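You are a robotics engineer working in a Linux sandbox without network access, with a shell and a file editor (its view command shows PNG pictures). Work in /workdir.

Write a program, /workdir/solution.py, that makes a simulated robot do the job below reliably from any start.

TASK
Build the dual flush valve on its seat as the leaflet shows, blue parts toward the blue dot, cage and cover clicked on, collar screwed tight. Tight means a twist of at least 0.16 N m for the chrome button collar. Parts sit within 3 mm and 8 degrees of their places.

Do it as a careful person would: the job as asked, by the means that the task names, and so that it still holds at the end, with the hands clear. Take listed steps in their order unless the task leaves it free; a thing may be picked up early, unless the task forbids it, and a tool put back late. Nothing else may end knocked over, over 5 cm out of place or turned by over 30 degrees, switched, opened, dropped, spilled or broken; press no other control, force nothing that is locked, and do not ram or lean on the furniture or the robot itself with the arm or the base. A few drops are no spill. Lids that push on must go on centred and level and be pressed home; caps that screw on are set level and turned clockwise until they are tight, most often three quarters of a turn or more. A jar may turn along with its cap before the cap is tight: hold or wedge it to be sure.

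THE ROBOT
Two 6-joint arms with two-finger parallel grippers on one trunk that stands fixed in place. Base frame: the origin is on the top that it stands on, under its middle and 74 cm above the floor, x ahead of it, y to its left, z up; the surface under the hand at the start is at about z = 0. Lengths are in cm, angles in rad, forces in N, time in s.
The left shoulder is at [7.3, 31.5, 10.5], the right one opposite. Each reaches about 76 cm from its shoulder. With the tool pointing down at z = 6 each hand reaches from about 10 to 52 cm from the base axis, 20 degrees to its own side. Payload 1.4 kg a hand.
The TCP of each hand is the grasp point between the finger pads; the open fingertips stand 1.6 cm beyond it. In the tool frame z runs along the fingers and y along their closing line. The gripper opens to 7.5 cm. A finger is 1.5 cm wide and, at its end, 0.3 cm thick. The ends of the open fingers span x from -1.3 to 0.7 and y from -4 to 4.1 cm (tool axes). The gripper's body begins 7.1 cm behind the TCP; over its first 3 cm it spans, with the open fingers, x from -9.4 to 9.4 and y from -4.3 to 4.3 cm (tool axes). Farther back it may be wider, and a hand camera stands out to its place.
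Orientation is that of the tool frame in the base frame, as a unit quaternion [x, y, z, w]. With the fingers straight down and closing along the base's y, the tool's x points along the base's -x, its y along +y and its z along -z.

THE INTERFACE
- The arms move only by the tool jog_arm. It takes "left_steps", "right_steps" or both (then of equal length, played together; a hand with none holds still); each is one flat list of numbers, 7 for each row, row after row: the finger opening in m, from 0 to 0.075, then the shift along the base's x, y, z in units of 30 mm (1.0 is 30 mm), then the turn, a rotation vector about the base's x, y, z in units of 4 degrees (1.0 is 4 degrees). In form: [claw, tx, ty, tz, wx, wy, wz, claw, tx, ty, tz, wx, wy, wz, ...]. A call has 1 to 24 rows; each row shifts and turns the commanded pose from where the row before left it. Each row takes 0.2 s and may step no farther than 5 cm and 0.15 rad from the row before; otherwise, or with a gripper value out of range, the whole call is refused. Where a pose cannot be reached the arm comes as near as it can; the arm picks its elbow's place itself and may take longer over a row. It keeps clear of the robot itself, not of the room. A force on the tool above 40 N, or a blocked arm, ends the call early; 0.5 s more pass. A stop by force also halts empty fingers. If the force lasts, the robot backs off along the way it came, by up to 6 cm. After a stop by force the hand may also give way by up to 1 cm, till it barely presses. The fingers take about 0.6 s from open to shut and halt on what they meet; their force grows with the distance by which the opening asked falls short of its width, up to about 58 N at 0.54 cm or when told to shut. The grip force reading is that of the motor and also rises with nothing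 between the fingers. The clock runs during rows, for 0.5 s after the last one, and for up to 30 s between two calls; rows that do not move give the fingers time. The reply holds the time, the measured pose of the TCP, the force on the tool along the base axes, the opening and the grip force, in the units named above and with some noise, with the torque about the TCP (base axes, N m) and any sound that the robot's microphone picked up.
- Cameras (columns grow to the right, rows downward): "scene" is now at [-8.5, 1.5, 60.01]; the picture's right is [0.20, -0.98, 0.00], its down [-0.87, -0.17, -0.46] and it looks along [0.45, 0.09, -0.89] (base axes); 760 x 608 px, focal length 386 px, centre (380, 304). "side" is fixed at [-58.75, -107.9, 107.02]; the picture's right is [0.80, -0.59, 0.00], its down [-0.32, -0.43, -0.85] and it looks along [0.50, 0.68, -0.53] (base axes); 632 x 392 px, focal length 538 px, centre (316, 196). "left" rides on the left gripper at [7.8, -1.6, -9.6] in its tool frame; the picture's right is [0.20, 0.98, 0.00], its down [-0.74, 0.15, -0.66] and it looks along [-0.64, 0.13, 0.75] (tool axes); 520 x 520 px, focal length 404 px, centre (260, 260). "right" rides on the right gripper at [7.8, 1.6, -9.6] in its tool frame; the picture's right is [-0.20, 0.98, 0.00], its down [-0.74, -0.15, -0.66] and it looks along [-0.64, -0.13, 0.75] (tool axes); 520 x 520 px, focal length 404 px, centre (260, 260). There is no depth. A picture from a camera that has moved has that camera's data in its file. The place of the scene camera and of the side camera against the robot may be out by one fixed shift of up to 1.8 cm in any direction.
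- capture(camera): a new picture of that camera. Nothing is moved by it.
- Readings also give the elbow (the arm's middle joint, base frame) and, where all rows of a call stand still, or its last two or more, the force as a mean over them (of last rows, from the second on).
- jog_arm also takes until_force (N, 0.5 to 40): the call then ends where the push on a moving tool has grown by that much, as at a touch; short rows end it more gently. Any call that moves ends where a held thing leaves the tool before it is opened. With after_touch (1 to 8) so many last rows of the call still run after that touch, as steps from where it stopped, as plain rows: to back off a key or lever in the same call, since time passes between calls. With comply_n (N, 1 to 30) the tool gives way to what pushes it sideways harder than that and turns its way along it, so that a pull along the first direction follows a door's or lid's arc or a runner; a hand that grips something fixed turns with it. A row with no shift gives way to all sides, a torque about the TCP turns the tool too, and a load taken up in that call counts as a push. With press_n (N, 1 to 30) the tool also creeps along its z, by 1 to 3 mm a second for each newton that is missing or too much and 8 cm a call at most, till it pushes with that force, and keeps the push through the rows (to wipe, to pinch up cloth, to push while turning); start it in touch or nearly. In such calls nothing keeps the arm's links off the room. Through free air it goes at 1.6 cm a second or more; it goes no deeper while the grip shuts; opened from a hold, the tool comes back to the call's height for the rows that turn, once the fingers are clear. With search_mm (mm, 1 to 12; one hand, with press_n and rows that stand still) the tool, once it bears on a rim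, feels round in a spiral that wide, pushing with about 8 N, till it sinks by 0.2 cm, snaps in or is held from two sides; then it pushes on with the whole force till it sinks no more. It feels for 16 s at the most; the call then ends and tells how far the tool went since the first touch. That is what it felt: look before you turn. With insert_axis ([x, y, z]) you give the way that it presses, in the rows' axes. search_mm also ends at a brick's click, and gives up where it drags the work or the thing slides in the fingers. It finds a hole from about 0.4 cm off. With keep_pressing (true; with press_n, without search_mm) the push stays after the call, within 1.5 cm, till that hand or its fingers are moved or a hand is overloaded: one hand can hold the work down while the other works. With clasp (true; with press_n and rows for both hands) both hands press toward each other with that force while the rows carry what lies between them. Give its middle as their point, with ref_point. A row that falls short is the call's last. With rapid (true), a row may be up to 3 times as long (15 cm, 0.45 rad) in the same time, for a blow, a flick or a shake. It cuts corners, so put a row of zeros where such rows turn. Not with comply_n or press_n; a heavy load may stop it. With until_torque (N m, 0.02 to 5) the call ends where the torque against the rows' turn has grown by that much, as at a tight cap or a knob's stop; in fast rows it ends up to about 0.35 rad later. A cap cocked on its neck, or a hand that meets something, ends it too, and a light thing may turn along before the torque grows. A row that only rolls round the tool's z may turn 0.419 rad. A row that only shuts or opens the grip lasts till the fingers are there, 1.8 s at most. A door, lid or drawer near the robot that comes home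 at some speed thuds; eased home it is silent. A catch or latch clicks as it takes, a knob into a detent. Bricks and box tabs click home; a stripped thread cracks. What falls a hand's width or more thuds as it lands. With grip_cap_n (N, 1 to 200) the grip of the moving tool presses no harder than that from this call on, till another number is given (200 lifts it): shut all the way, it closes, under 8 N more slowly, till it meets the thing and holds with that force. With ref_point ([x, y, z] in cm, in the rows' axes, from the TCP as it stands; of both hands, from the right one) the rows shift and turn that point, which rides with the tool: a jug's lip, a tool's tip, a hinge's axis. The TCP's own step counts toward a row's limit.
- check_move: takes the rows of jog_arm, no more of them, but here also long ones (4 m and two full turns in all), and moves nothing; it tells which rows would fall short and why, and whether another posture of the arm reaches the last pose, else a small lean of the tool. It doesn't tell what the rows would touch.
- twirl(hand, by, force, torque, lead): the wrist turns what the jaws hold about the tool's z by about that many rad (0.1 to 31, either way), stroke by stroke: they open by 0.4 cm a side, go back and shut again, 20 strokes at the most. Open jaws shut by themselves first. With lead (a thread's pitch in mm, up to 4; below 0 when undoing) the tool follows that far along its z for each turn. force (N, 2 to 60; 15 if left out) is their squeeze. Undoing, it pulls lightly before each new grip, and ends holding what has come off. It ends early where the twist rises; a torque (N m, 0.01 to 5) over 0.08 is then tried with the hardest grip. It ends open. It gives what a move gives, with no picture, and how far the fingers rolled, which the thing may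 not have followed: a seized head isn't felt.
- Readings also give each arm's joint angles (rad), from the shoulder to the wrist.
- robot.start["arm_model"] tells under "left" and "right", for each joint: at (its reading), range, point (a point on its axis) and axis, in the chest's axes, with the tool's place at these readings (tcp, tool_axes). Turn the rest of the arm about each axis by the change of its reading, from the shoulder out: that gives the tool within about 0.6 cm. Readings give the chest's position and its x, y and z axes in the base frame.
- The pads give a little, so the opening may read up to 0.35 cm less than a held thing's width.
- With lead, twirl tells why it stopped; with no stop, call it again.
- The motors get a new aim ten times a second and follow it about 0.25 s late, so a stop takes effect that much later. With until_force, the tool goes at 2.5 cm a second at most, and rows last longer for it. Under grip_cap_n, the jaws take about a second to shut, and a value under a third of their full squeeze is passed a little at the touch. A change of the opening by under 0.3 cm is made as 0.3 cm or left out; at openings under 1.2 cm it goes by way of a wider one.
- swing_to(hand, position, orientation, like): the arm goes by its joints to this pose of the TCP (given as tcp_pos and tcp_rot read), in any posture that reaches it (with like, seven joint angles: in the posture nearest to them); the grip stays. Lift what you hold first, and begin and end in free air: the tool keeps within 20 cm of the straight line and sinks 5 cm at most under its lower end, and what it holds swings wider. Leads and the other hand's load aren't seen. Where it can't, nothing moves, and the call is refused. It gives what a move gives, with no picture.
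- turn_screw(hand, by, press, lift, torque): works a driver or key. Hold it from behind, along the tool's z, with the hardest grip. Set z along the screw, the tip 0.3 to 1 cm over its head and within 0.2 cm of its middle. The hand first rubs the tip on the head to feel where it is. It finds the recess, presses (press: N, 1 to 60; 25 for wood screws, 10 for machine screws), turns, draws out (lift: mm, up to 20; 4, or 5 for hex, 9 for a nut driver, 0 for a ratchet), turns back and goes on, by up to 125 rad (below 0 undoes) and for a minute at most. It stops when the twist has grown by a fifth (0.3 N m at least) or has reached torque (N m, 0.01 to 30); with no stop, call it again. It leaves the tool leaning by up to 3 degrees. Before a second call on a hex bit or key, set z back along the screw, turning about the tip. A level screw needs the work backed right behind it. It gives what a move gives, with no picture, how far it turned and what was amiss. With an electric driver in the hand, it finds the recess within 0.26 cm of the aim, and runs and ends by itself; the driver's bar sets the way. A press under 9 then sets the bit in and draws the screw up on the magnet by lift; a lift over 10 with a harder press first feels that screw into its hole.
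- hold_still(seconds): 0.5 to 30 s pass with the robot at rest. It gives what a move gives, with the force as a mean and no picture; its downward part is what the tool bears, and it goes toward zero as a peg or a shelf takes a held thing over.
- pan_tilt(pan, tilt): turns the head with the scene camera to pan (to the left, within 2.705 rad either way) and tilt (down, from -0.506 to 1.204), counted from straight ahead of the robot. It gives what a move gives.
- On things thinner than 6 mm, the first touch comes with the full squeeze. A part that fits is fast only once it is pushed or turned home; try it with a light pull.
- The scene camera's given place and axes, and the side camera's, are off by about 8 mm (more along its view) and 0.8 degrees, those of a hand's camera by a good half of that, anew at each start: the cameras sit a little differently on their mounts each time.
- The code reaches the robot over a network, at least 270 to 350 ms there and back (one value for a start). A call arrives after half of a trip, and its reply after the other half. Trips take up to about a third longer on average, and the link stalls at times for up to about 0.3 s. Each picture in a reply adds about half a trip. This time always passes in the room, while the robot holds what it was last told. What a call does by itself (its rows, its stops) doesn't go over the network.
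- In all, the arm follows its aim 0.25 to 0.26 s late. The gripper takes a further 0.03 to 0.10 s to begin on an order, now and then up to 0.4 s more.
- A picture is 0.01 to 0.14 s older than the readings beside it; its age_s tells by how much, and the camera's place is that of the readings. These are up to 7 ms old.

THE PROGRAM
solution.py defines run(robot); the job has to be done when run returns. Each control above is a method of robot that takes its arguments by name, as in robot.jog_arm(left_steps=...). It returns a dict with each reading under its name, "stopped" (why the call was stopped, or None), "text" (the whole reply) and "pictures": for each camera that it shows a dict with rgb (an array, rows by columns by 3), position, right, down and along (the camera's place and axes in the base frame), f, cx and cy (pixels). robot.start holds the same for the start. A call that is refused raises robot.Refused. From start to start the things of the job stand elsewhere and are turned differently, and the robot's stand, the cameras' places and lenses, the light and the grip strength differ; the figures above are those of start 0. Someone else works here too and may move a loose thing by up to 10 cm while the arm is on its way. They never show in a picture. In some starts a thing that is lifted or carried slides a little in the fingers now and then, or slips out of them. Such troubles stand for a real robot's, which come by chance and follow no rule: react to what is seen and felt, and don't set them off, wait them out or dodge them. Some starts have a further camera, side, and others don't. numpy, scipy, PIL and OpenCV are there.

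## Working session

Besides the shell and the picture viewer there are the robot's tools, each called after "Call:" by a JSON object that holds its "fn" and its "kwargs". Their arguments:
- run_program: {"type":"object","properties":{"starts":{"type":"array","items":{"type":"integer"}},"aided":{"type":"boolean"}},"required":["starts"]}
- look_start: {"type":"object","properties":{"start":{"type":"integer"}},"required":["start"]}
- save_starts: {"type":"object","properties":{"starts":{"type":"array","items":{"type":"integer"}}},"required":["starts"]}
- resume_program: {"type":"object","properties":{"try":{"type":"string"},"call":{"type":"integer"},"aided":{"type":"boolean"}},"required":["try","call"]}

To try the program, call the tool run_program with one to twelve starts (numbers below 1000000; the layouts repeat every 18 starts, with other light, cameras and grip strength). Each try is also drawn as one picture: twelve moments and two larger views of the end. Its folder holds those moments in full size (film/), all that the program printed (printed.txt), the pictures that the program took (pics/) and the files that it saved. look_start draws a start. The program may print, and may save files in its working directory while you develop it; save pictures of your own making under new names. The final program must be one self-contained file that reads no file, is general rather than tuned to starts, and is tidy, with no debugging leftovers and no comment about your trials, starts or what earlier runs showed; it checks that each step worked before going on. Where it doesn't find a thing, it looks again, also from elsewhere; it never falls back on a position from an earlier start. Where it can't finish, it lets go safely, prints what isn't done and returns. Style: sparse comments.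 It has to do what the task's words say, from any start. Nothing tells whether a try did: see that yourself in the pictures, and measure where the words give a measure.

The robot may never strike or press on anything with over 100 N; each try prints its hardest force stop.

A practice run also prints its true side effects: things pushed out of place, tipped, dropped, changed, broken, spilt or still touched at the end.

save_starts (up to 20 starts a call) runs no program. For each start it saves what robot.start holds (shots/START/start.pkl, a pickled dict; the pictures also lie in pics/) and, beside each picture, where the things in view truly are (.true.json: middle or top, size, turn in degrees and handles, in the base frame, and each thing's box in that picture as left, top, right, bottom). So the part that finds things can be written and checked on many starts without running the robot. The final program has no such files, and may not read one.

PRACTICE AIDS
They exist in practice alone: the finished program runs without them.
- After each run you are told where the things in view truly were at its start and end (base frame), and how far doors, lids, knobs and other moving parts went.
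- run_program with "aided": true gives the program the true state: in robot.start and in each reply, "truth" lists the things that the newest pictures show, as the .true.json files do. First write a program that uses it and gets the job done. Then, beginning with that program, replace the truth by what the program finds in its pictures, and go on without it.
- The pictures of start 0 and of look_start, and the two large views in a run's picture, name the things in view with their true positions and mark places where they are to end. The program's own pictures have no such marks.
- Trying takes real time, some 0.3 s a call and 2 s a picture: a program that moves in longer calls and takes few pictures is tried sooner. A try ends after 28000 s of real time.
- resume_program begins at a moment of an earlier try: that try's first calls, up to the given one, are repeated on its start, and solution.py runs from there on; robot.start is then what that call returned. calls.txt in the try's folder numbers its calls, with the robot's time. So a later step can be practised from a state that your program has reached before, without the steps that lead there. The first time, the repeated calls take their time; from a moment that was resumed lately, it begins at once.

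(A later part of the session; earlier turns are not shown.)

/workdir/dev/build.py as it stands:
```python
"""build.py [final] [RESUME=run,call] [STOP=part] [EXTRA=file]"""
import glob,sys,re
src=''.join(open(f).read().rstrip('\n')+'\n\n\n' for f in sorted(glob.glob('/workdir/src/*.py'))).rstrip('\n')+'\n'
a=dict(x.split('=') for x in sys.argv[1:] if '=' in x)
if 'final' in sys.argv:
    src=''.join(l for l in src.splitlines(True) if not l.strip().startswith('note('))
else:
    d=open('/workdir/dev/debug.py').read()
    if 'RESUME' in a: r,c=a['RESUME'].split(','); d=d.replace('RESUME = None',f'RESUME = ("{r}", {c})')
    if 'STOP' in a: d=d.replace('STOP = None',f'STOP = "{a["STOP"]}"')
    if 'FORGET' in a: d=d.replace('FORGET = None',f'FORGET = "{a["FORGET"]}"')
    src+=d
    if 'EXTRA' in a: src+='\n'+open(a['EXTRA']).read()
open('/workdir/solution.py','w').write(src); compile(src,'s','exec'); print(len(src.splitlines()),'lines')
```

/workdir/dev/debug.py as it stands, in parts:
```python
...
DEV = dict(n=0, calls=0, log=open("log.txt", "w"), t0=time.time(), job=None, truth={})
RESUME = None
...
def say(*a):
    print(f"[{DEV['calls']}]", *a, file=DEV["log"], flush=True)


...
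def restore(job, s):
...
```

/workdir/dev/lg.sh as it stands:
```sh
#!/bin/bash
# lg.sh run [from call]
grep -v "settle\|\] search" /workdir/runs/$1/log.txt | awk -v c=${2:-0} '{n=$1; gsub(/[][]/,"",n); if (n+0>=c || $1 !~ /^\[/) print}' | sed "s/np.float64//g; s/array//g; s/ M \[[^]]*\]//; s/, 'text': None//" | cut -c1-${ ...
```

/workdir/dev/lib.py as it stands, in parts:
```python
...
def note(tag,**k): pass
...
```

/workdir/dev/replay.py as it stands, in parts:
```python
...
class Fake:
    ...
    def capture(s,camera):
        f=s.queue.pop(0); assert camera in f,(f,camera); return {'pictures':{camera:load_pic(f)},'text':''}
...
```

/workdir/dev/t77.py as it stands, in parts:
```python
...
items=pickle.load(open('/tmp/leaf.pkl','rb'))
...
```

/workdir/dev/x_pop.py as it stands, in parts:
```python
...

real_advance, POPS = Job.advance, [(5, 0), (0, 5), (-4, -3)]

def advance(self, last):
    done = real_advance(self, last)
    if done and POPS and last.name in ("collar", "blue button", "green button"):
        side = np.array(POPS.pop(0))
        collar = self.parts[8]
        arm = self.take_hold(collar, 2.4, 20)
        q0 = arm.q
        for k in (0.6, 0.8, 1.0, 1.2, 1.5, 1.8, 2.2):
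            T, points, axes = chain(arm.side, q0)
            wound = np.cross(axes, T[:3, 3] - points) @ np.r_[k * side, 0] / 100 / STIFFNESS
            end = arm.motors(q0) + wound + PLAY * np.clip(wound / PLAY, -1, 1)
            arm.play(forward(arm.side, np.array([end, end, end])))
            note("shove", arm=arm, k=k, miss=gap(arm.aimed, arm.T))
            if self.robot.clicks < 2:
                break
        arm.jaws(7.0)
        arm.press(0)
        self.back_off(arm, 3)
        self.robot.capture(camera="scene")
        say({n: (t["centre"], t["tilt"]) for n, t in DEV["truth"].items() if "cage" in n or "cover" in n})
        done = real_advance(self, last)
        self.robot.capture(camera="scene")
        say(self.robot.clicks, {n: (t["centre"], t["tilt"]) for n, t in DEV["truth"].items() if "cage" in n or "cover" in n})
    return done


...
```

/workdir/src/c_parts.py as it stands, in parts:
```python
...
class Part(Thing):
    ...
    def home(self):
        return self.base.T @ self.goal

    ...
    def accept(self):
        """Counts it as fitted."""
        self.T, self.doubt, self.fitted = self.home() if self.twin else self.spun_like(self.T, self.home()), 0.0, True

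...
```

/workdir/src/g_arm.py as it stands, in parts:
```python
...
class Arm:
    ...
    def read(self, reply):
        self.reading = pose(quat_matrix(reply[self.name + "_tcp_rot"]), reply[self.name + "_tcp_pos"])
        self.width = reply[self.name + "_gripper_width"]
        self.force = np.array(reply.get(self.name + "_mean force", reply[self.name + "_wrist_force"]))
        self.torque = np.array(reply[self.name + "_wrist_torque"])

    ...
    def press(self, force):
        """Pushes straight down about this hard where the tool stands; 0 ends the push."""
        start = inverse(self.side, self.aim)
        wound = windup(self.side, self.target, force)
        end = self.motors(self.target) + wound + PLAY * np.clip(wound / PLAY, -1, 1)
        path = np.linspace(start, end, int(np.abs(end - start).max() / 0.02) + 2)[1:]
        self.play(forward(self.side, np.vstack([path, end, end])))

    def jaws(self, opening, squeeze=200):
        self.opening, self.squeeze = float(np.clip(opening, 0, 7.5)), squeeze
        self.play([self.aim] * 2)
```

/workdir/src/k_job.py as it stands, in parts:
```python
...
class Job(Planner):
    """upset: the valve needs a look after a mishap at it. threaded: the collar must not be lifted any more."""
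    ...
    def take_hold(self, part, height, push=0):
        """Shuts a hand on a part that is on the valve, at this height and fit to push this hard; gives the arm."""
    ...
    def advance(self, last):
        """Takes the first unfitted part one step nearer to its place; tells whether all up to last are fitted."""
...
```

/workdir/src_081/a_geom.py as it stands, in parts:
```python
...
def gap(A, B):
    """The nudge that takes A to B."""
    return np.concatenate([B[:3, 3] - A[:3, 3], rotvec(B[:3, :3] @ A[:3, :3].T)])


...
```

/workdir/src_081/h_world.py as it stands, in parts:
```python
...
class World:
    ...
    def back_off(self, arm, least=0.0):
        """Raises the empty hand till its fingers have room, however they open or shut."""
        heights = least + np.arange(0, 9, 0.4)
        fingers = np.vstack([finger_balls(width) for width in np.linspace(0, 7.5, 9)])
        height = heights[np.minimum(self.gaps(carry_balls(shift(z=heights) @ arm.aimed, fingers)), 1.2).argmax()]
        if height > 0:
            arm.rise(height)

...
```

```bash
cd /workdir && dev/lg.sh 082_start146 0 170 | grep -v "pressed {'force': \(8\|14\|20\)}" | grep -v "turn {\|settle\|sink \|hover" | head -130
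```

```text
[212] ===== green float 243s
[212] INJECT re-survey
[222] found {'leaflet': [62.2, -3.1], 'seat': [33.7, -2.4], 'rod stand': [28.4, -26.2], 'nest': [35.9, 12.7], 'washer': [33.8, -2.4], 'lift tube': [33.7, -2.3], 'cage': [
[222] plan green float right cost 0.2+0.7 tilt 20 tcp z 2.39 at [ 48.43 -24.27  -0.  ]  []
[225] inspect green float score 0.80 edges 0.84 99 moved [2.9 -1.5 2.4mm -0.6 -0.5 -0.0deg] z 0.24
[228]   reach {'crept': ([ 0.,  0., -0.])} [-1.1 0.3 0.8mm -0.1 0.2 0.1deg] F [0.3 0.4 1.6] w 5.22
[229]   gripped {}  F [-0.81 -0.28  0.53] w 2.88
[235] held green float own 0.61/97 0.55/33 base 0.72/252 0.71/256 grip [-0.0 -0.0 0.0mm 0.0 0.0 -0.0deg] local [-0.8 -0.5 0.8mm 0.5 -0.2 -0.0deg]
[240] held green float own 0.63/95 0.62/31 base 0.72/243 0.72/256 grip [-0.0 -0.0 0.0mm 0.0 -0.0 -0.0deg] local [-0.4 -0.5 -0.2mm 0.4 -0.2 -0.1deg]
[243]   sunk {'height': 0.04, 'release': 0.0, 'askew': 0.0}  F [-0.18 -0.11  4.58] w 2.88
[248] placed green float own 0.72/97 0.75/26 base 0.71/242 0.70/233
[248]   result green float [0.0 0.3 0.3mm 0.4 0.0 0.0deg]
[248] ===== cover 302s
[248] plan cover left cost 0.6+0.4 tilt 20 tcp z 3.02 at [44.84 14.58 -0.  ]  []
[250] inspect cover score 0.61 edges 0.72 340 moved [0.4 3.5 0.9mm 0.1 -1.3 0.1deg] z 0.09
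[253]   reach {'crept': ([0., 0., 0.])} [-0.4 0.6 0.3mm 0.1 0.1 -0.3deg] F [ 0.  -0.1  1. ] w 6.96
[254]   gripped {}  F [-0.84  0.13  1.52] w 4.52
[255] TROUBLE INJECT put away
[261]   set down {} [0.4 -0.6 3.2mm -0.5 0.2 0.1deg] F [-0.33  0.1   2.45] w 4.52
[274] plan cover left cost 0.6+0.4 tilt 20 tcp z 3.02 at [24.91 43.45 -0.  ]  []
[276] inspect cover score 0.57 edges 0.72 344 moved [-5.8 4.6 3.7mm 1.6 -0.4 0.7deg] z 0.37
[279]   reach {'crept': ([0., 0., 0.])} [-1.0 -0.0 0.1mm -0.1 -0.1 -0.2deg] F [ 0.3 -0.8  0.2] w 7.02
[280]   gripped {}  F [0.42 0.18 1.47] w 4.52
[286] held cover own 0.64/323 0.72/96 base 0.62/164 0.73/204 grip [0.0 -0.0 0.0mm -0.0 0.0 0.0deg] local [0.2 -0.3 0.5mm -0.2 -0.3 0.2deg]
[291] held cover own 0.64/318 0.70/98 base 0.59/143 0.72/184 grip [0.0 -0.0 -0.0mm -0.0 0.0 -0.0deg] local [0.2 -0.7 1.4mm -0.1 -0.4 0.2deg]
[293]   sunk {'height': 0.18, 'release': 0.0, 'askew': 0.0}  F [ 2.59 -3.    4.44] w 4.52
[297]   pressed {'force': 26} [-4.1 2.6 -6.5mm 1.4 1.2 -0.3deg] F [ 0.79 -1.13 19.47] w 4.52
[298]    REPLY None ['heard: snap']
[298]   pressed {'force': 32} [-4.1 3.2 -8.6mm 1.5 1.5 -0.3deg] F [ 1.86 -2.35 25.25] w 4.52
[303] placed cover own 0.69/371 0.66/131 base 0.68/107 0.72/148
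[303]   result cover [-0.1 0.1 0.4mm -0.4 -0.9 -0.3deg]
[303]   result cover [-0.1 0.1 0.4mm -0.4 -0.9 -0.3deg]
[303] ===== blue push rod 392s
[303] plan blue push rod right cost 0.2+0.5 tilt 20 tcp z 4.19 at [ 28.25 -24.09   0.6 ]  []
[305] inspect blue push rod score 0.64 edges 0.79 32 moved [0.4 0.4 -0.0mm -0.2 -1.0 0.0deg] z 0.63
[308]   reach {'crept': ([0., 0., 0.])} [-0.9 -1.4 0.2mm -0.1 0.1 -0.4deg] F [-0.9  0.2  1.8] w 2.78
[309]   gripped {}  F [-0.32 -0.11  0.26] w 0.52
[317] held blue push rod own 0.83/40 0.59/17 base 0.62/310 0.61/131 grip [0.0 0.0 -0.1mm -0.0 0.0 0.0deg] local [-1.1 -1.8 -0.1mm 0.5 -0.6 0.1deg]
[321] held blue push rod own 0.87/39 0.60/17 base 0.63/377 0.60/127 grip [0.0 0.0 -0.0mm 0.0 -0.0 -0.0deg] local [-0.8 -1.0 0.4mm 0.5 -0.5 0.0deg]
[323]   sunk {'height': 0.01, 'release': 0.0, 'askew': 0.0}  F [2.73 2.13 4.1 ] w 0.52
[328] placed blue push rod own 0.86/37 0.74/18 base 0.62/338 0.61/126
[328]   result blue push rod [0.1 0.1 0.0mm 0.4 1.2 -0.0deg]
[328] ===== green push rod 432s
[328] plan green push rod right cost 0.2+0.6 tilt 20 tcp z 4.19 at [ 28.29 -28.58   0.69]  []
[330] inspect green push rod score 0.76 edges 0.81 31 moved [1.1 0.2 0.0mm -0.8 -0.2 0.0deg] z 0.51
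[333]   reach {'crept': ([-0.,  0.,  0.])} [-0.3 0.3 0.7mm 0.2 0.2 0.3deg] F [ 1.1 -1.   1.7] w 2.62
[334]   gripped {}  F [-0.33 -0.37  1.02] w 0.5
[339] held green push rod own 0.88/44 0.77/16 base 0.66/363 0.62/137 grip [0.0 -0.0 -0.1mm 0.1 -0.2 -0.0deg] local [-0.7 -1.4 0.1mm 0.3 -0.4 0.1deg]
[343] held green push rod own 0.87/42 0.76/13 base 0.65/365 0.61/137 grip [0.0 0.0 -0.0mm -0.0 0.0 0.0deg] local [-0.6 -1.2 0.2mm 0.4 -0.4 0.0deg]
[345]   sunk {'height': -0.05, 'release': 0.0, 'askew': 0.0}  F [1.96 1.63 4.29] w 0.5
[350] placed green push rod own 0.78/39 0.85/12 base 0.66/367 0.61/135
[350]   result green push rod [0.8 0.2 -0.3mm 0.5 -0.3 0.0deg]
[350] ===== collar 458s
[350] plan collar right cost 0.3+2.2 tilt 25 tcp z 3.07 at [ 36.66 -18.83  -0.  ]  []
[352] inspect collar score 0.53 edges 0.57 258 moved [4.3 -5.5 1.3mm -0.5 -0.9 0.0deg] z 0.13
[355]   reach {'crept': ([ 0., -0., -0.])} [-0.7 -0.4 -0.8mm 0.1 0.0 -0.1deg] F [-0.8  0.3  0.9] w 7.28
[356]   gripped {}  F [-0.14 -0.03  0.48] w 5.56
[361] held collar own 0.50/209 0.60/71 base 0.58/255 0.61/130 grip [0.0 -0.0 -0.0mm 0.0 0.0 -0.0deg] local [-1.2 -1.0 0.2mm 0.6 -0.3 0.1deg]
[365] held collar own 0.53/209 0.62/72 base 0.54/229 0.58/130 grip [0.1 -0.0 -0.1mm 0.0 0.0 -0.0deg] local [-0.3 -0.7 0.6mm 0.5 -0.3 0.0deg]
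[368] held collar own 0.54/209 0.62/72 base 0.61/192 0.57/111 grip [0.1 0.0 -0.1mm -0.0 0.0 0.0deg] local [-0.0 -0.6 0.3mm 0.3 -0.2 0.0deg]
[372] held collar own 0.55/209 0.62/72 base 0.60/191 0.55/107 grip [0.1 0.0 -0.1mm -0.0 0.0 0.0deg] local [-0.4 -0.6 0.5mm 0.4 -0.2 0.0deg]
[378] held collar own 0.54/210 0.61/72 base 0.64/161 0.50/94 grip [0.1 -0.0 -0.1mm -0.0 0.0 0.0deg] local [-0.3 -0.6 0.6mm 0.3 -0.2 -0.1deg]
[379]   sunk {'height': 0.57, 'release': 0.0, 'askew': 0.0}  F [3.47 1.49 2.9 ] w 5.56
[423] TROUBLE INJECT screw
[494] placed collar own 0.54/269 base 0.62/65
[494]   result collar [-0.3 -0.9 0.9mm 1.3 0.5 0.0deg]
[494] ===== blue button 790s
[502] plan blue button right cost 1.0+1.5 tilt 30 tcp z 3.20 at [25.71 11.37  0.  ]  []
[506] inspect blue button score 0.76 edges 0.89 93 moved [-3.5 0.7 1.1mm -0.3 -0.1 -0.4deg] z 0.12
[510]   reach {'crept': ([ 0.03,  0.12, -0.1 ])} [-1.7 2.2 -0.4mm 0.1 -0.2 -0.0deg] F [-0.4 -2.1 -1.1] w 4.2
[511]   gripped {}  F [-0.48 -2.15 -0.09] w 1.88
[517] held blue button own 0.39/50 0.64/25 base 0.69/82 0.52/63 grip [0.3 0.0 -0.4mm 0.2 0.1 0.6deg] local [1.6 -2.1 -1.0mm -0.2 -0.7 -0.7deg]
[523] held blue button own 0.55/70 0.66/27 base 0.65/133 0.49/63 grip [-0.2 0.1 -0.2mm -0.1 -1.1 -0.2deg] local [-0.5 -0.0 0.3mm -0.4 -0.8 -0.7deg]
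[529] held blue button own 0.57/68 0.71/26 base 0.69/128 0.49/63 grip [0.1 -0.0 -0.1mm 0.1 0.0 0.1deg] local [-0.7 -0.2 0.2mm -0.2 -0.9 -0.5deg]
[530]   sunk {'height': 0.78, 'release': 0.0, 'askew': 0.0}  F [2.36 2.56 3.33] w 1.88
[535] placed blue button own 0.58/77 0.65/24 base 0.72/83 0.52/63
[535]   result blue button [1.2 -3.8 0.5mm 7.8 -1.3 4.7deg]
[535] ===== green button 849s
[535] plan green button right cost 1.0+8.5 tilt -5 tcp z 2.61 at [49.3  -8.38  0.  ]  [(([ 21., -48.]), (1.0))]
[537] inspect green button score 0.75 edges 0.76 89 moved [2.2 -1.6 2.3mm 0.0 -0.5 0.9deg] z 0.23
[540]   reach {'crept': ([0., 0., 0.])} [0.1 2.0 0.3mm 0.1 -0.1 0.2deg] F [ 0.5 -0.8  1. ] w 4.28
[541]   gripped {}  F [-1.03 -0.69  0.32] w 1.92
[548]   set down {} [1.5 3.4 5.1mm 0.5 0.0 -0.2deg] F [-0.09  0.12  2.86] w 1.92
[551] plan green button right cost 0.7+3.7 tilt 25 tcp z 3.21 at [ 21.07 -47.52   0.  ]  []
[553] inspect green button score 0.75 edges 0.75 99 moved [0.1 -0.1 5.6mm -0.8 0.1 0.5deg] z 0.57
[556]   reach {'crept': ([0., 0., 0.])} [-0.3 1.5 -1.3mm 0.2 -0.1 -0.3deg] F [1.  1.1 0.2] w 4.22
[557]   gripped {}  F [0.12 0.22 0.84] w 1.92
[562] held green button own 0.57/72 0.21/40 base 0.68/89 0.47/59 grip [0.1 -0.0 -0.0mm 0.1 0.3 -0.0deg] local [-1.4 0.1 0.4mm -0.7 -0.7 -0.5deg]
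[565] held green button own 0.61/79 0.48/39 base 0.70/118 0.46/59 grip [-0.1 -0.0 0.1mm -0.0 -0.1 0.0deg] local [-1.2 -0.3 0.7mm -0.3 -0.9 -0.5deg]
[567] held green button own 0.61/80 0.48/39 base 0.71/119 0.47/59 grip [-0.1 -0.0 0.1mm 0.0 0.0 0.1deg] local [-1.0 -0.3 0.8mm -0.3 -0.9 -0.5deg]
[576] held green button own 0.62/81 0.58/38 base 0.65/120 0.48/59 grip [0.0 -0.0 0.1mm 0.0 0.3 0.0deg] local [-1.0 -0.0 0.4mm -0.6 -0.9 -0.5deg]
[583] held green button own 0.64/89 0.67/25 base 0.67/155 0.47/60 grip [0.0 0.0 -0.0mm -0.1 0.0 -0.0deg] local [-0.6 0.1 -0.2mm -0.4 -0.7 -0.5deg]
[586] held green button own 0.64/77 0.52/22 base 0.68/167 0.46/60 grip [0.2 0.1 -0.2mm -0.2 0.3 0.1deg] local [-0.7 0.2 -0.2mm -0.3 -0.5 -0.3deg]
[586]   sunk {'height': 1.05, 'release': 0.9, 'askew': 0.1}  F [1.26 1.03 4.46] w 1.92
[587]   eased {} [3.4 1.3 7.9mm 0.5 -0.7 -0.8deg] F [-0.9 -0.6 -0.3] w 1.92
[592] placed green button own 0.65/61 0.89/37 base 0.67/112 0.48/60
[592]   result green button [3.5 -0.0 7.3mm -15.2 25.1 -0.7deg]
[597]   tapped {} [-2.7 -1.1 3.4mm 0.9 -0.1 0.2deg] F [1.75 2.32 4.62] w 0.0
[603] placed green button own 0.63/60 0.82/36 base 0.71/135 0.48/60
[603]   result green button [2.8 1.0 7.5mm -18.8 21.3 -1.2deg]
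[608]   tapped {} [-0.0 -1.4 5.2mm 1.1 -0.5 -0.1deg] F [2.12 2.31 4.67] w 0.0
[614] placed green button own 0.64/60 0.81/35 base 0.68/134 0.47/60
[614]   result green button [2.8 1.0 7.6mm -18.5 20.7 -0.8deg]
[614] TROUBLE the green button does not sit right
[629] stray green button [('0.42', [34.0, -3.2, 16.7], 26), ('0.39', [34.4, 0.0, 16.8], 17), ('0.36', [33.6, -3.2, 17.0], 9)]
[629]   result green button [3.4 1.4 8.3mm -17.3 19.4 -1.5deg]
[631] placed blue button own 0.56/8 0.61/40 base 0.58/116 0.34/76
[631]   result blue button [-0.4 0.4 1.3mm -7.2 0.6 2.3deg]
[631] plan green button left cost 6.0+3.9 tilt 35 tcp z 3.17 at [33.61 -2.54 15.37]  []
[633] inspect green button score 0.50 edges 0.42 62 moved [1.2 -2.1 -0.1mm -1.6 0.9 0.3deg] z 15.37
[636]   reach {'crept': ([-0.,  0., -0.])} [-0.9 -1.2 -0.6mm -0.1 -0.1 0.1deg] F [ 2.1 -0.7  0.3] w 6.3
[637]   gripped {}  F [ 2.06 -0.33  0.58] w 4.06
[645] held green button own 0.39/104 0.61/54 base 0.65/68 grip [-0.2 0.1 0.4mm 0.6 0.2 0.4deg] local [1.3 1.9 1.4mm -0.7 0.1 0.0deg]
[648] held green button own 0.39/104 0.65/46 base 0.65/68 grip [-0.2 0.0 0.3mm -0.3 0.1 -0.1deg] local [1.2 1.2 2.0mm -0.6 0.1 -0.0deg]
[650] held green button own 0.39/104 0.65/46 base 0.63/68 grip [-0.2 0.0 0.3mm -0.2 0.1 -0.0deg] local [1.4 1.2 2.0mm -0.7 0.1 0.0deg]
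[656] held green button own 0.45/74 0.74/46 base 0.24/9 0.65/68 grip [1.8 0.2 -2.6mm 0.0 -0.0 -0.6deg] local [3.3 2.5 1.3mm -1.2 0.2 0.1deg]
[661] held green button own 0.49/68 0.77/44 base 0.57/12 0.65/68 grip [1.4 0.3 -2.0mm 0.3 0.1 0.1deg] local [3.2 2.3 1.1mm -1.1 0.4 0.1deg]
[665] held green button own 0.52/55 0.67/34 base 0.46/48 0.65/68 grip [0.2 0.0 -0.3mm 0.0 0.0 0.0deg] local [2.9 1.9 0.4mm -1.6 0.3 0.1deg]
[665]   sunk {'height': 0.43, 'release': 0.0, 'askew': 0.17}  F [ 1.03 -1.34  4.37] w 4.04
[666]   eased {} [0.6 1.5 6.4mm -0.4 -0.2 0.3deg] F [-2.   1.5 -1.9] w 4.04
[671] placed green button own 0.81/70 0.69/30 base 0.64/68
[671]   result green button [-0.3 -0.9 0.4mm -0.5 1.2 0.3deg]
[673] placed blue button own 0.66/57 0.76/35 base 0.63/68
[673]   result blue button [-0.2 -1.8 1.0mm 1.0 0.3 -0.4deg]
[677] end 1077s
```

```bash
cd /workdir && python3 - <<'EOF'
s=open('dev/x_pop.py').read()
s=s.replace("[(5, 0), (0, 5), (-4, -3)]","[(0, 5), (-4, -3), (0, -5)]").replace("(0.6, 0.8, 1.0, 1.2, 1.5, 1.8, 2.2)","(0.8, 1.0, 1.2, 1.4, 1.5, 1.6, 1.7, 1.8, 2.0, 2.2)")
s=s.replace("""        arm.jaws(7.0)
        arm.press(0)
""","""        arm.press(0)
        arm.jaws(7.0)
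""")
open('dev/x_pop.py','w').write(s)
EOF
grep -n "found" runs/072_start146/log.txt | cut -c1-400; python3 dev/build.py RESUME=072_start146,459 EXTRA=dev/x_pop.py
```

```text
6:[43] found {'leaflet': [62.2, -3.1], 'seat': [33.7, -2.4], 'rod stand': [28.4, -26.2], 'nest': [36.0, 12.7], 'washer': [22.3, -11.3], 'lift tube': [40.1, 27.5], 'cage': [21.8, -43.0], 'blue float': [34.3, 19.2], 'green float': [48.5, -24.3], 'cover': [44.9, 14.6], 'blue push rod': [28.3, -24.1], 'green push rod': [28.4, -28.3], 'collar': [36.8, -19.0], 'blue button': [25.3, 12.3], 'green button'
2973 lines
```

Call:
{"fn": "resume_program", "kwargs": {"try": "runs/071_start146", "call": 459, "aided": true}}

```text
start 146: the program ran to its end; ended at 1597 s after 183 calls; force stops 0; side effects: none; picture: runs/083_start146/film.png
truly, at the start (base frame, cm): red valve washer middle [21.7, -11.9, 0.5], turned -60.0 degrees; grey lift tube middle [40.4, 26.6, 3.9], turned 131.0 degrees; blue float middle [34.4, 18.3, 2.1], turned -161.0 degrees; green float middle [47.6, -25.3, 1.3], turned -23.0 degrees; blue dotted button middle [25.2, 11.6, 1.1], turned 111.0 degrees; green dotted button middle [47.7, -9.5, 1.1], turned -178.0 degrees; valve cage middle [20.4, -43.2, 3.1], turned 108.0 degrees; grey valve cover middle [44.8, 13.5, 1.2], turned 109.0 degrees; chrome button collar middle [36.2, -19.9, 1.7], turned 6.0 degrees; valve leaflet middle [61.8, -4.5, 13.3], turned -91.0 degrees
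truly, at the end (base frame, cm): red valve washer middle [33.3, -3.3, 2.9], turned -61.0 degrees; grey lift tube middle [33.3, -3.2, 6.7], turned 87.0 degrees; blue float middle [33.3, 1.8, 7.5], turned 137.0 degrees; green float middle [33.4, -8.2, 6.7], turned 55.0 degrees; blue dotted button middle [33.3, -2.2, 15.8], turned 88.0 degrees; green dotted button middle [33.2, -4.2, 15.8], turned -92.0 degrees; valve cage middle [33.3, -3.2, 7.6], turned -90.0 degrees; grey valve cover middle [33.3, -3.2, 12.4], turned 90.0 degrees; chrome button collar middle [33.3, -3.2, 13.8], turned 49.0 degrees
The valve is built.
```

```bash
cd /workdir && dev/lg.sh 083_start146 0 170 | grep -v "pressed {'force': \(8\|14\|20\)}" | grep "REPLY\|held again\|pressed\|cage\|shove\|TROUBLE" | head -90
```

```text
[466]   held again {} [0.9 -1.0 -1.9mm -0.3 0.6 -0.0deg] F [0.29 0.34 0.89] w 5.4
[470]   pressed {'force': 26} [-3.2 -4.0 -8.0mm -1.8 1.2 0.2deg] F [-0.09  1.64 24.06] w 5.4
[471]   pressed {'force': 32} [-3.3 -4.5 -8.6mm -2.0 1.2 0.2deg] F [ 0.6   2.76 28.31] w 5.4
[472]   pressed {'force': 37} [-3.6 -4.8 -9.2mm -2.0 1.4 0.2deg] F [-0.3   0.78 31.19] w 5.4
[473]    REPLY None ['heard: snap']
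[473]   pressed {'force': 42} [-4.1 -5.2 -10.8mm -2.5 1.3 0.1deg] F [-0.2   2.56 35.09] w 5.4
[482]   shove {'k': 0.8} [-1.5 2.2 0.2mm 0.4 0.2 0.2deg] F [-1.92 -5.64 -0.98] w 5.56
[483]   shove {'k': 1.0} [-1.6 2.5 0.3mm 0.3 0.3 0.2deg] F [-2.9  -6.59 -1.8 ] w 5.56
[484]   shove {'k': 1.2} [-1.7 2.7 0.4mm 0.5 0.3 0.2deg] F [-1.61 -6.59 -0.39] w 5.56
[485]   shove {'k': 1.4} [-1.8 3.2 0.6mm 0.6 0.3 0.2deg] F [-1.52 -7.93 -0.6 ] w 5.56
[486]   shove {'k': 1.5} [-1.8 3.3 0.6mm 0.5 0.3 0.3deg] F [-0.93 -8.19  0.06] w 5.56
[487]   shove {'k': 1.6} [-2.0 3.6 0.7mm 0.5 0.1 0.3deg] F [-1.84 -9.8  -0.49] w 5.56
[488]   shove {'k': 1.7} [-1.9 3.7 0.7mm 0.6 0.3 0.4deg] F [-1.02 -8.29  0.22] w 5.56
[489]   shove {'k': 1.8} [-2.2 3.8 0.7mm 0.6 0.3 0.4deg] F [ 0.36 -8.68  0.72] w 5.56
[490]   shove {'k': 2.0} [-2.2 4.1 0.8mm 0.7 0.4 0.4deg] F [ -1.61 -10.57  -0.52] w 5.56
[491]   shove {'k': 2.2} [-2.3 4.3 0.9mm 0.7 0.4 0.4deg] F [ -2.04 -13.    -0.62] w 5.56
[495] {'valve cage': ([33.3, -3.2, 7.6], 0), 'grey valve cover': ([33.3, -3.2, 12.4], 0)}
[496] 2 {'valve cage': ([33.3, -3.2, 7.6], 0), 'grey valve cover': ([33.3, -3.2, 12.4], 0)}
[531]   shove {'k': 0.8} [-2.4 -1.4 -1.0mm -0.5 0.4 0.3deg] F [ 3.65  2.97 -0.15] w 5.54
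[532]   shove {'k': 1.0} [-2.7 -1.7 -1.1mm -0.5 0.5 0.3deg] F [4.69 3.39 0.42] w 5.54
[533]   shove {'k': 1.2} [-2.8 -1.9 -1.2mm -0.6 0.4 0.3deg] F [4.7  3.02 0.04] w 5.54
[534]   shove {'k': 1.4} [-3.1 -2.1 -1.2mm -0.6 0.4 0.3deg] F [8.02 5.87 0.32] w 5.54
[535]   shove {'k': 1.5} [-3.1 -2.3 -1.3mm -0.7 0.5 0.4deg] F [7.71 5.8  0.75] w 5.54
[536]   shove {'k': 1.6} [-3.1 -2.5 -1.3mm -0.7 0.5 0.4deg] F [7.08 6.1  0.02] w 5.54
[537]   shove {'k': 1.7} [-3.2 -2.5 -1.3mm -0.7 0.4 0.4deg] F [8.18 5.85 0.17] w 5.54
[538]   shove {'k': 1.8} [-2.9 -2.7 -1.2mm -0.7 0.4 0.4deg] F [8.47 6.49 0.24] w 5.54
[539]   shove {'k': 2.0} [-3.0 -3.0 -1.3mm -0.9 0.4 0.4deg] F [8.17 6.17 0.18] w 5.54
[540]   shove {'k': 2.2} [-3.3 -3.2 -1.2mm -0.9 0.4 0.4deg] F [10.03  6.72  0.  ] w 5.54
[544] {'valve cage': ([33.3, -3.2, 7.6], 0), 'grey valve cover': ([33.3, -3.2, 12.4], 0)}
[545] 2 {'valve cage': ([33.3, -3.2, 7.6], 0), 'grey valve cover': ([33.3, -3.2, 12.4], 0)}
[624]   shove {'k': 0.8} [1.9 -2.6 -0.5mm -0.5 -0.2 -0.3deg] F [ 1.35  6.04 -0.08] w 5.56
[625]   shove {'k': 1.0} [1.6 -3.3 -0.8mm -0.5 -0.1 -0.3deg] F [1.04 7.23 0.32] w 5.56
[626]   shove {'k': 1.2} [1.2 -3.8 -0.7mm -0.8 -0.2 -0.4deg] F [2.73 8.16 0.65] w 5.56
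[627]   shove {'k': 1.4} [1.3 -4.2 -0.8mm -0.8 -0.2 -0.4deg] F [2.27 9.35 1.09] w 5.56
[628]   shove {'k': 1.5} [1.4 -4.3 -0.9mm -0.8 -0.2 -0.4deg] F [2.6  9.98 1.04] w 5.56
[629]   shove {'k': 1.6} [1.5 -4.6 -1.0mm -0.9 -0.1 -0.4deg] F [0.1  7.75 0.02] w 5.56
[630]   shove {'k': 1.7} [1.6 -4.8 -1.0mm -0.9 -0.1 -0.4deg] F [ 2.49 10.    0.45] w 5.56
[631]   shove {'k': 1.8} [1.7 -5.0 -1.0mm -0.9 -0.1 -0.4deg] F [ 2.92 11.29  0.82] w 5.56
[632]   shove {'k': 2.0} [1.6 -5.0 -1.4mm -1.0 -0.2 -0.4deg] F [ 2.56 12.27  1.18] w 5.56
[633]   shove {'k': 2.2} [1.8 -5.3 -1.3mm -1.1 -0.2 -0.3deg] F [ 2.62 12.8   0.26] w 5.56
[637] {'valve cage': ([33.3, -3.2, 7.6], 0), 'grey valve cover': ([33.3, -3.2, 12.4], 0)}
[638] 2 {'valve cage': ([33.3, -3.2, 7.6], 0), 'grey valve cover': ([33.3, -3.2, 12.4], 0)}
```

```bash
cd /workdir && sed -i 's/(0.8, 1.0, 1.2, 1.4, 1.5, 1.6, 1.7, 1.8, 2.0, 2.2)/(1.2, 1.6, 2.0, 2.2, 2.4, 2.6, 2.8, 3.0, 3.2, 3.5)/' dev/x_pop.py && python3 dev/build.py RESUME=072_start146,459 EXTRA=dev/x_pop.py
```

```text
2973 lines
```

Call:
{"fn": "resume_program", "kwargs": {"try": "runs/071_start146", "call": 459, "aided": true}}

```text
start 146: the program ran to its end; ended at 1458 s after 108 calls; force stops 0; side effects: valve full rod on the floor; valve half rod on the floor; picture: runs/084_start146/film.png
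truly, at the start (base frame, cm): red valve washer middle [21.7, -11.9, 0.5], turned -60.0 degrees; grey lift tube middle [40.4, 26.6, 3.9], turned 131.0 degrees; blue float middle [34.4, 18.3, 2.1], turned -161.0 degrees; green float middle [47.6, -25.3, 1.3], turned -23.0 degrees; blue dotted button middle [25.2, 11.6, 1.1], turned 111.0 degrees; green dotted button middle [47.7, -9.5, 1.1], turned -178.0 degrees; valve cage middle [20.4, -43.2, 3.1], turned 108.0 degrees; grey valve cover middle [44.8, 13.5, 1.2], turned 109.0 degrees; chrome button collar middle [36.2, -19.9, 1.7], turned 6.0 degrees; valve leaflet middle [61.8, -4.5, 13.3], turned -91.0 degrees
truly, at the end (base frame, cm): red valve washer middle [33.3, -3.1, 2.9], turned -54.0 degrees; grey lift tube middle [33.3, 4.3, 2.8], turned -52.0 degrees; blue float middle [22.4, 8.1, 4.4], turned -95.0 degrees; green float middle [19.6, -1.2, 1.7], turned 88.0 degrees; blue dotted button middle [25.2, 12.4, 1.1], turned 84.0 degrees; green dotted button middle [47.7, -9.5, 1.1], turned -178.0 degrees; valve cage middle [22.4, 3.2, 3.2], turned -99.0 degrees; grey valve cover middle [17.7, 4.0, 2.9], turned 81.0 degrees; chrome button collar middle [16.3, 4.3, 2.9], turned 84.0 degrees
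Trying again: the cage is no longer in its place
Trying again: the cage is no longer in its place
Trying again: the cage is no longer in its place
Trying again: the cage is no longer in its place
Trying again: the cage is no longer in its place
Trying again: the cage is no longer in its place
Trying again: the cage is no longer in its place
Trying again: the cage is no longer in its place
Stopped: gave up on the collar. Not fitted: blue button, green button.
```

```bash
cd /workdir && python3 - <<'EOF'
s=open('dev/x_pop.py').read()
a=s.index('        side = np.array(POPS.pop(0))'); b=s.index('        arm.press(0)\n        arm.jaws(7.0)')
s=s[:a]+'''        POPS.pop(0)
        arm = self.take_hold(self.parts[2], 7.4, 38)
        for k in range(6, 40, 2):
            arm.press(-k)
            note("shove", arm=arm, k=k, miss=gap(arm.aimed, arm.T))
            if self.robot.clicks < 2:
                break
'''+s[b:].replace("self.back_off(arm, 3)","self.back_off(arm, 8)")
s=s.replace("[(0, 5), (-4, -3), (0, -5)]","[1, 2, 3]")
open('dev/x_pop3.py','w').write(s)
EOF
python3 dev/build.py RESUME=072_start146,459 EXTRA=dev/x_pop3.py
```

```text
2968 lines
```

Call:
{"fn": "resume_program", "kwargs": {"try": "runs/071_start146", "call": 459, "aided": true}}

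```text
start 146: the program ran to its end; ended at 1455 s after 106 calls; force stops 0; side effects: none; picture: runs/085_start146/film.png
truly, at the start (base frame, cm): red valve washer middle [21.7, -11.9, 0.5], turned -60.0 degrees; grey lift tube middle [40.4, 26.6, 3.9], turned 131.0 degrees; blue float middle [34.4, 18.3, 2.1], turned -161.0 degrees; green float middle [47.6, -25.3, 1.3], turned -23.0 degrees; blue dotted button middle [25.2, 11.6, 1.1], turned 111.0 degrees; green dotted button middle [47.7, -9.5, 1.1], turned -178.0 degrees; valve cage middle [20.4, -43.2, 3.1], turned 108.0 degrees; grey valve cover middle [44.8, 13.5, 1.2], turned 109.0 degrees; chrome button collar middle [36.2, -19.9, 1.7], turned 6.0 degrees; valve leaflet middle [61.8, -4.5, 13.3], turned -91.0 degrees
truly, at the end (base frame, cm): red valve washer middle [33.3, -3.1, 2.9], turned -63.0 degrees; grey lift tube middle [40.7, 2.6, 2.2], turned -140.0 degrees; blue float middle [42.9, 11.9, 1.8], turned -31.0 degrees; green float middle [51.8, 7.9, 4.3], turned 154.0 degrees; blue push rod middle [50.2, 19.3, 0.3], turned 14.0 degrees; blue dotted button middle [25.2, 11.6, 1.1], turned 111.0 degrees; green dotted button middle [47.7, -9.5, 1.1], turned -178.0 degrees; valve cage middle [46.5, 8.6, 3.2], turned -31.0 degrees; grey valve cover middle [49.0, 12.7, 2.9], turned 149.0 degrees; chrome button collar middle [49.7, 13.9, 2.9], turned 153.0 degrees
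Trying again: the cage is no longer in its place
Trying again: the cage is no longer in its place
Trying again: the cage is no longer in its place
Trying again: the cage is no longer in its place
Trying again: the cage is no longer in its place
Trying again: the cage is no longer in its place
Trying again: the cage is no longer in its place
Trying again: the cage is no longer in its place
Stopped: gave up on the collar. Not fitted: blue button, green button.
```

```bash
cd /workdir && dev/lg.sh 085_start146 0 170 | grep -v "pressed {'force': \(8\|14\|20\)}" | head -50
```

```text
[461] placed collar own 0.55/266 base 0.59/91
[461]   result collar [-0.3 -0.5 0.6mm 1.3 0.2 0.0deg]
[466]   held again {} [0.5 -1.3 -1.7mm -0.3 0.9 -0.4deg] F [-0.05  0.16  1.2 ] w 5.4
[470]   pressed {'force': 26} [-3.2 -4.0 -8.1mm -1.7 1.1 0.2deg] F [-0.29  1.21 23.12] w 5.4
[471]   pressed {'force': 32} [-3.5 -4.5 -8.6mm -1.8 1.2 0.2deg] F [ 0.49  2.14 27.49] w 5.4
[472]   pressed {'force': 37} [-3.3 -5.1 -9.3mm -2.0 1.4 0.2deg] F [ 0.06  1.84 31.  ] w 5.4
[473]    REPLY None ['heard: snap']
[473]   pressed {'force': 42} [-3.8 -5.3 -10.7mm -2.3 1.3 0.3deg] F [-0.52  4.1  36.28] w 5.4
[482]   shove {'k': 6} [0.5 0.4 1.0mm 0.4 0.1 -0.2deg] F [-1.96 -1.02 -9.64] w 5.42
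[483]   shove {'k': 8} [0.4 0.8 1.2mm 0.4 -0.1 -0.2deg] F [ -2.87  -1.92 -11.54] w 5.42
[484]   shove {'k': 10} [0.6 0.6 1.4mm 0.4 -0.0 -0.2deg] F [ -1.29   0.16 -12.02] w 5.42
[485]   shove {'k': 12} [0.5 0.9 1.5mm 0.5 0.0 -0.2deg] F [  0.16   0.76 -12.13] w 5.42
[486]   shove {'k': 14} [0.6 1.0 1.8mm 0.5 0.0 -0.2deg] F [ -0.82   0.18 -14.39] w 5.42
[487]    REPLY None ['heard: pop']
[487]   shove {'k': 16} [17.9 20.3 45.3mm 7.9 -7.1 0.0deg] F [ 0.1   0.09 -2.3 ] w 5.42
[491] {'valve cage': ([46.5, 8.6, 3.2], 93), 'grey valve cover': ([49.0, 12.7, 2.9], 93)}
[493] VIEW [0.08, 0.08, 0.08, 0.11] [0.1 0.1 -0.5mm 0.0 0.1 0.0deg]
[497] TROUBLE the cage is no longer in its place
[502] VIEW [0.1, 0.1, 0.1, 0.11] [0.1 0.7 -1.1mm 0.1 -0.2 -0.2deg]
[506] TROUBLE the cage is no longer in its place
[511] VIEW [0.1, 0.1, 0.1, 0.13] [0.9 0.3 0.4mm -0.2 0.5 0.1deg]
[515] TROUBLE the cage is no longer in its place
[520] VIEW [0.08, 0.08, 0.08, 0.12] [0.5 -0.0 0.3mm -0.1 0.2 -0.1deg]
[524] TROUBLE the cage is no longer in its place
[529] VIEW [0.09, 0.09, 0.09, 0.12] [-1.7 -1.3 0.9mm 0.1 -0.1 -0.1deg]
[533] TROUBLE the cage is no longer in its place
[538] VIEW [0.09, 0.09, 0.09, 0.12] [-1.5 -1.7 2.1mm 0.2 0.2 -0.2deg]
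[542] TROUBLE the cage is no longer in its place
[547] VIEW [0.09, 0.09, 0.09, 0.12] [-0.3 -0.9 0.4mm 0.2 0.1 -0.2deg]
[551] TROUBLE the cage is no longer in its place
[556] VIEW [0.09, 0.09, 0.09, 0.11] [-0.2 -0.1 0.0mm -0.0 0.1 0.1deg]
[560] TROUBLE the cage is no longer in its place
[565] end 124s
```

```bash
cd /workdir && sed -n 484,492p runs/079_start146/calls.txt && cat > dev/x_pop4.py <<'EOF'


def dev_survey(self):
    if DEV["calls"]:
        return True
    DEV["calls"] = RESUME[1]
    s, args = pickle.loads(pickle.load(open(f"/workdir/runs/072_start146/looks.pkl", "rb"))[460, "sight_placed"])
    restore(self, s)
    for arm in self.arms:
        arm.read(NOW[0])
        arm.aim, arm.target, arm.opening = arm.reading, arm.q, min(arm.width, 7.5)
    self.robot.clicks = 1
    self.parts[8].T = self.parts[8].home()
    self.parts[8].accept()
    self.upset = False
    self.advance(self.parts[8])
    self.robot.capture(camera="scene")
    say(self.robot.clicks, {n: (t["centre"], t["tilt"]) for n, t in DEV["truth"].items() if "cage" in n or "cover" in n})
    raise SystemExit


NOW = []
inner_run = run
Job.survey = dev_survey


def run(robot):
    NOW.append(robot.start)
    inner_run(robot)
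EOF
python3 dev/build.py RESUME=072_start146,489 EXTRA=dev/x_pop4.py
```

```text
484 1275.6 s jog_arm
485 1277.1 s jog_arm
486 1278.6 s jog_arm
487 1282.0 s jog_arm
488 1284.3 s jog_arm
489 1284.9 s capture
490 1286.9 s jog_arm
491 1287.2 s capture
492 1289.0 s jog_arm
2943 lines
```

Call:
{"fn": "resume_program", "kwargs": {"try": "runs/079_start146", "call": 489, "aided": true}}

```text
start 146: the program ran to its end; ended at 1316 s after 14 calls; force stops 0; side effects: none; picture: runs/086_start146/film.png
truly, at the start (base frame, cm): red valve washer middle [21.7, -11.9, 0.5], turned -60.0 degrees; grey lift tube middle [40.4, 26.6, 3.9], turned 131.0 degrees; blue float middle [34.4, 18.3, 2.1], turned -161.0 degrees; green float middle [47.6, -25.3, 1.3], turned -23.0 degrees; blue dotted button middle [25.2, 11.6, 1.1], turned 111.0 degrees; green dotted button middle [47.7, -9.5, 1.1], turned -178.0 degrees; valve cage middle [20.4, -43.2, 3.1], turned 108.0 degrees; grey valve cover middle [44.8, 13.5, 1.2], turned 109.0 degrees; chrome button collar middle [36.2, -19.9, 1.7], turned 6.0 degrees; valve leaflet middle [61.8, -4.5, 13.3], turned -91.0 degrees
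truly, at the end (base frame, cm): red valve washer middle [33.3, -3.3, 2.9], turned -61.0 degrees; grey lift tube middle [33.4, -3.3, 6.7], turned 87.0 degrees; blue float middle [33.3, 1.8, 7.5], turned 137.0 degrees; green float middle [33.3, -8.2, 6.7], turned 61.0 degrees; blue push rod middle [33.3, -2.2, 14.0], turned -56.0 degrees; blue dotted button middle [25.2, 11.6, 1.1], turned 111.0 degrees; green push rod middle [33.3, -4.2, 14.0], turned -101.0 degrees; green dotted button middle [47.7, -9.5, 1.1], turned -178.0 degrees; valve cage middle [33.3, -3.2, 7.6], turned -90.0 degrees; grey valve cover middle [33.3, -3.2, 12.4], turned 90.0 degrees; chrome button collar middle [33.3, -3.2, 13.8], turned 49.0 degrees; valve leaflet middle [61.8, -4.5, 13.3], turned -91.0 degrees
```

```bash
cd /workdir && dev/lg.sh 086_start146 0 170 | head -50
```

```text
[494]   held again {} [-2.9 -2.2 -0.9mm 0.3 0.8 -0.1deg] F [1.94 1.43 0.65] w 5.54
[495]   pressed {'force': 8} [-0.7 -0.6 -1.5mm -0.5 0.1 0.2deg] F [ 0.49 -1.47  8.17] w 5.54
[496]   pressed {'force': 14} [-1.0 -1.5 -2.8mm -0.9 0.3 0.2deg] F [-0.19 -1.03 12.91] w 5.54
[497]   pressed {'force': 20} [-1.6 -2.4 -3.8mm -1.2 0.3 0.3deg] F [ 0.37 -0.45 18.5 ] w 5.54
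[498]   pressed {'force': 26} [-2.5 -3.9 -9.6mm -2.1 1.0 0.2deg] F [ 1.95  0.7  21.92] w 5.54
[499]    REPLY None ['heard: snap']
[499]   pressed {'force': 32} [-2.0 -5.5 -11.2mm -2.3 1.2 0.2deg] F [ 1.43 -1.4  26.07] w 5.54
[503] 2 {'valve cage': ([33.3, -3.2, 7.6], 0), 'grey valve cover': ([33.3, -3.2, 12.4], 0)}
[503] end 72s
```

```bash
cd /workdir && sed -i 's/    self.advance(self.parts\[8\])/    self.click_again(self.parts[2])/' dev/x_pop4.py && python3 dev/build.py RESUME=072_start146,489 EXTRA=dev/x_pop4.py
```

```text
2943 lines
```

Call:
{"fn": "resume_program", "kwargs": {"try": "runs/079_start146", "call": 489, "aided": true}}

```text
start 146: the program ran to its end; ended at 1314 s after 14 calls; force stops 0; side effects: none; picture: runs/087_start146/film.png
truly, at the start (base frame, cm): red valve washer middle [21.7, -11.9, 0.5], turned -60.0 degrees; grey lift tube middle [40.4, 26.6, 3.9], turned 131.0 degrees; blue float middle [34.4, 18.3, 2.1], turned -161.0 degrees; green float middle [47.6, -25.3, 1.3], turned -23.0 degrees; blue dotted button middle [25.2, 11.6, 1.1], turned 111.0 degrees; green dotted button middle [47.7, -9.5, 1.1], turned -178.0 degrees; valve cage middle [20.4, -43.2, 3.1], turned 108.0 degrees; grey valve cover middle [44.8, 13.5, 1.2], turned 109.0 degrees; chrome button collar middle [36.2, -19.9, 1.7], turned 6.0 degrees; valve leaflet middle [61.8, -4.5, 13.3], turned -91.0 degrees
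truly, at the end (base frame, cm): red valve washer middle [33.3, -3.3, 2.9], turned -61.0 degrees; grey lift tube middle [33.4, -3.3, 6.7], turned 87.0 degrees; blue float middle [33.3, 1.8, 7.5], turned 137.0 degrees; green float middle [33.3, -8.2, 6.7], turned 61.0 degrees; blue push rod middle [33.3, -2.2, 14.0], turned -56.0 degrees; blue dotted button middle [25.2, 11.6, 1.1], turned 111.0 degrees; green push rod middle [33.3, -4.2, 14.0], turned -101.0 degrees; green dotted button middle [47.7, -9.5, 1.1], turned -178.0 degrees; valve cage middle [33.3, -3.2, 7.6], turned -90.0 degrees; grey valve cover middle [33.3, -3.2, 12.4], turned 90.0 degrees; chrome button collar middle [33.3, -3.2, 13.8], turned 49.0 degrees; valve leaflet middle [61.8, -4.5, 13.3], turned -91.0 degrees
```

Call:
{"fn": "resume_program", "kwargs": {"try": "runs/079_start146", "call": 489, "aided": true}}

```text
start 146: the program ran to its end; ended at 1314 s after 14 calls; force stops 0; side effects: none; picture: runs/088_start146/film.png
truly, at the start (base frame, cm): red valve washer middle [21.7, -11.9, 0.5], turned -60.0 degrees; grey lift tube middle [40.4, 26.6, 3.9], turned 131.0 degrees; blue float middle [34.4, 18.3, 2.1], turned -161.0 degrees; green float middle [47.6, -25.3, 1.3], turned -23.0 degrees; blue dotted button middle [25.2, 11.6, 1.1], turned 111.0 degrees; green dotted button middle [47.7, -9.5, 1.1], turned -178.0 degrees; valve cage middle [20.4, -43.2, 3.1], turned 108.0 degrees; grey valve cover middle [44.8, 13.5, 1.2], turned 109.0 degrees; chrome button collar middle [36.2, -19.9, 1.7], turned 6.0 degrees; valve leaflet middle [61.8, -4.5, 13.3], turned -91.0 degrees
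truly, at the end (base frame, cm): red valve washer middle [33.3, -3.3, 2.9], turned -61.0 degrees; grey lift tube middle [33.4, -3.3, 6.7], turned 87.0 degrees; blue float middle [33.3, 1.8, 7.5], turned 137.0 degrees; green float middle [33.3, -8.2, 6.7], turned 61.0 degrees; blue push rod middle [33.3, -2.2, 14.0], turned -56.0 degrees; blue dotted button middle [25.2, 11.6, 1.1], turned 111.0 degrees; green push rod middle [33.3, -4.2, 14.0], turned -101.0 degrees; green dotted button middle [47.7, -9.5, 1.1], turned -178.0 degrees; valve cage middle [33.3, -3.2, 7.6], turned -90.0 degrees; grey valve cover middle [33.3, -3.2, 12.4], turned 90.0 degrees; chrome button collar middle [33.3, -3.2, 13.8], turned 49.0 degrees; valve leaflet middle [61.8, -4.5, 13.3], turned -91.0 degrees
```

```bash
cd /workdir && dev/lg.sh 087_start146 0 170 | head -20; dev/lg.sh 088_start146 0 170 | head -20
```

```text
[494]   held again {} [-3.1 -1.3 -1.9mm 0.4 0.3 0.5deg] F [0.88 0.25 1.46] w 5.42
[495]   pressed {'force': 8} [-0.6 -0.5 -1.1mm -0.2 0.2 0.1deg] F [ 1.17 -0.19  7.99] w 5.42
[496]   pressed {'force': 14} [-1.4 -1.0 -2.1mm -0.6 0.2 0.3deg] F [ 1.69  0.3  13.58] w 5.42
[497]   pressed {'force': 20} [-2.3 -2.1 -3.1mm -0.9 0.5 0.2deg] F [ 1.79  0.44 18.72] w 5.42
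[498]   pressed {'force': 26} [-3.0 -3.9 -6.9mm -1.6 0.9 0.2deg] F [ 1.67  0.41 21.78] w 5.42
[499]    REPLY None ['heard: snap']
[499]   pressed {'force': 32} [-2.2 -5.5 -10.1mm -2.1 1.2 0.0deg] F [ 2.18  1.68 27.22] w 5.4
[503] 2 {'valve cage': ([33.3, -3.2, 7.6], 0), 'grey valve cover': ([33.3, -3.2, 12.4], 0)}
[503] end 25s
[494]   held again {} [-2.2 -1.3 -2.6mm 0.5 0.4 0.4deg] F [1.   0.58 0.9 ] w 5.42
[495]   pressed {'force': 8} [-0.6 -0.4 -1.0mm -0.3 -0.0 0.2deg] F [2.7  1.34 9.  ] w 5.42
[496]   pressed {'force': 14} [-1.6 -0.9 -1.8mm -0.6 0.2 0.3deg] F [ 1.95 -0.24 12.14] w 5.4
[497]   pressed {'force': 20} [-2.2 -2.3 -2.9mm -1.0 0.4 0.2deg] F [ 1.62  0.7  18.42] w 5.4
[498]   pressed {'force': 26} [-3.4 -3.8 -6.1mm -1.5 0.9 0.3deg] F [ 1.98  0.31 21.35] w 5.4
[499]    REPLY None ['heard: snap']
[499]   pressed {'force': 32} [-2.6 -5.6 -10.2mm -2.1 1.1 0.2deg] F [ 1.39  0.98 25.61] w 5.4
[503] 2 {'valve cage': ([33.3, -3.2, 7.6], 0), 'grey valve cover': ([33.3, -3.2, 12.4], 0)}
[503] end 25s
```

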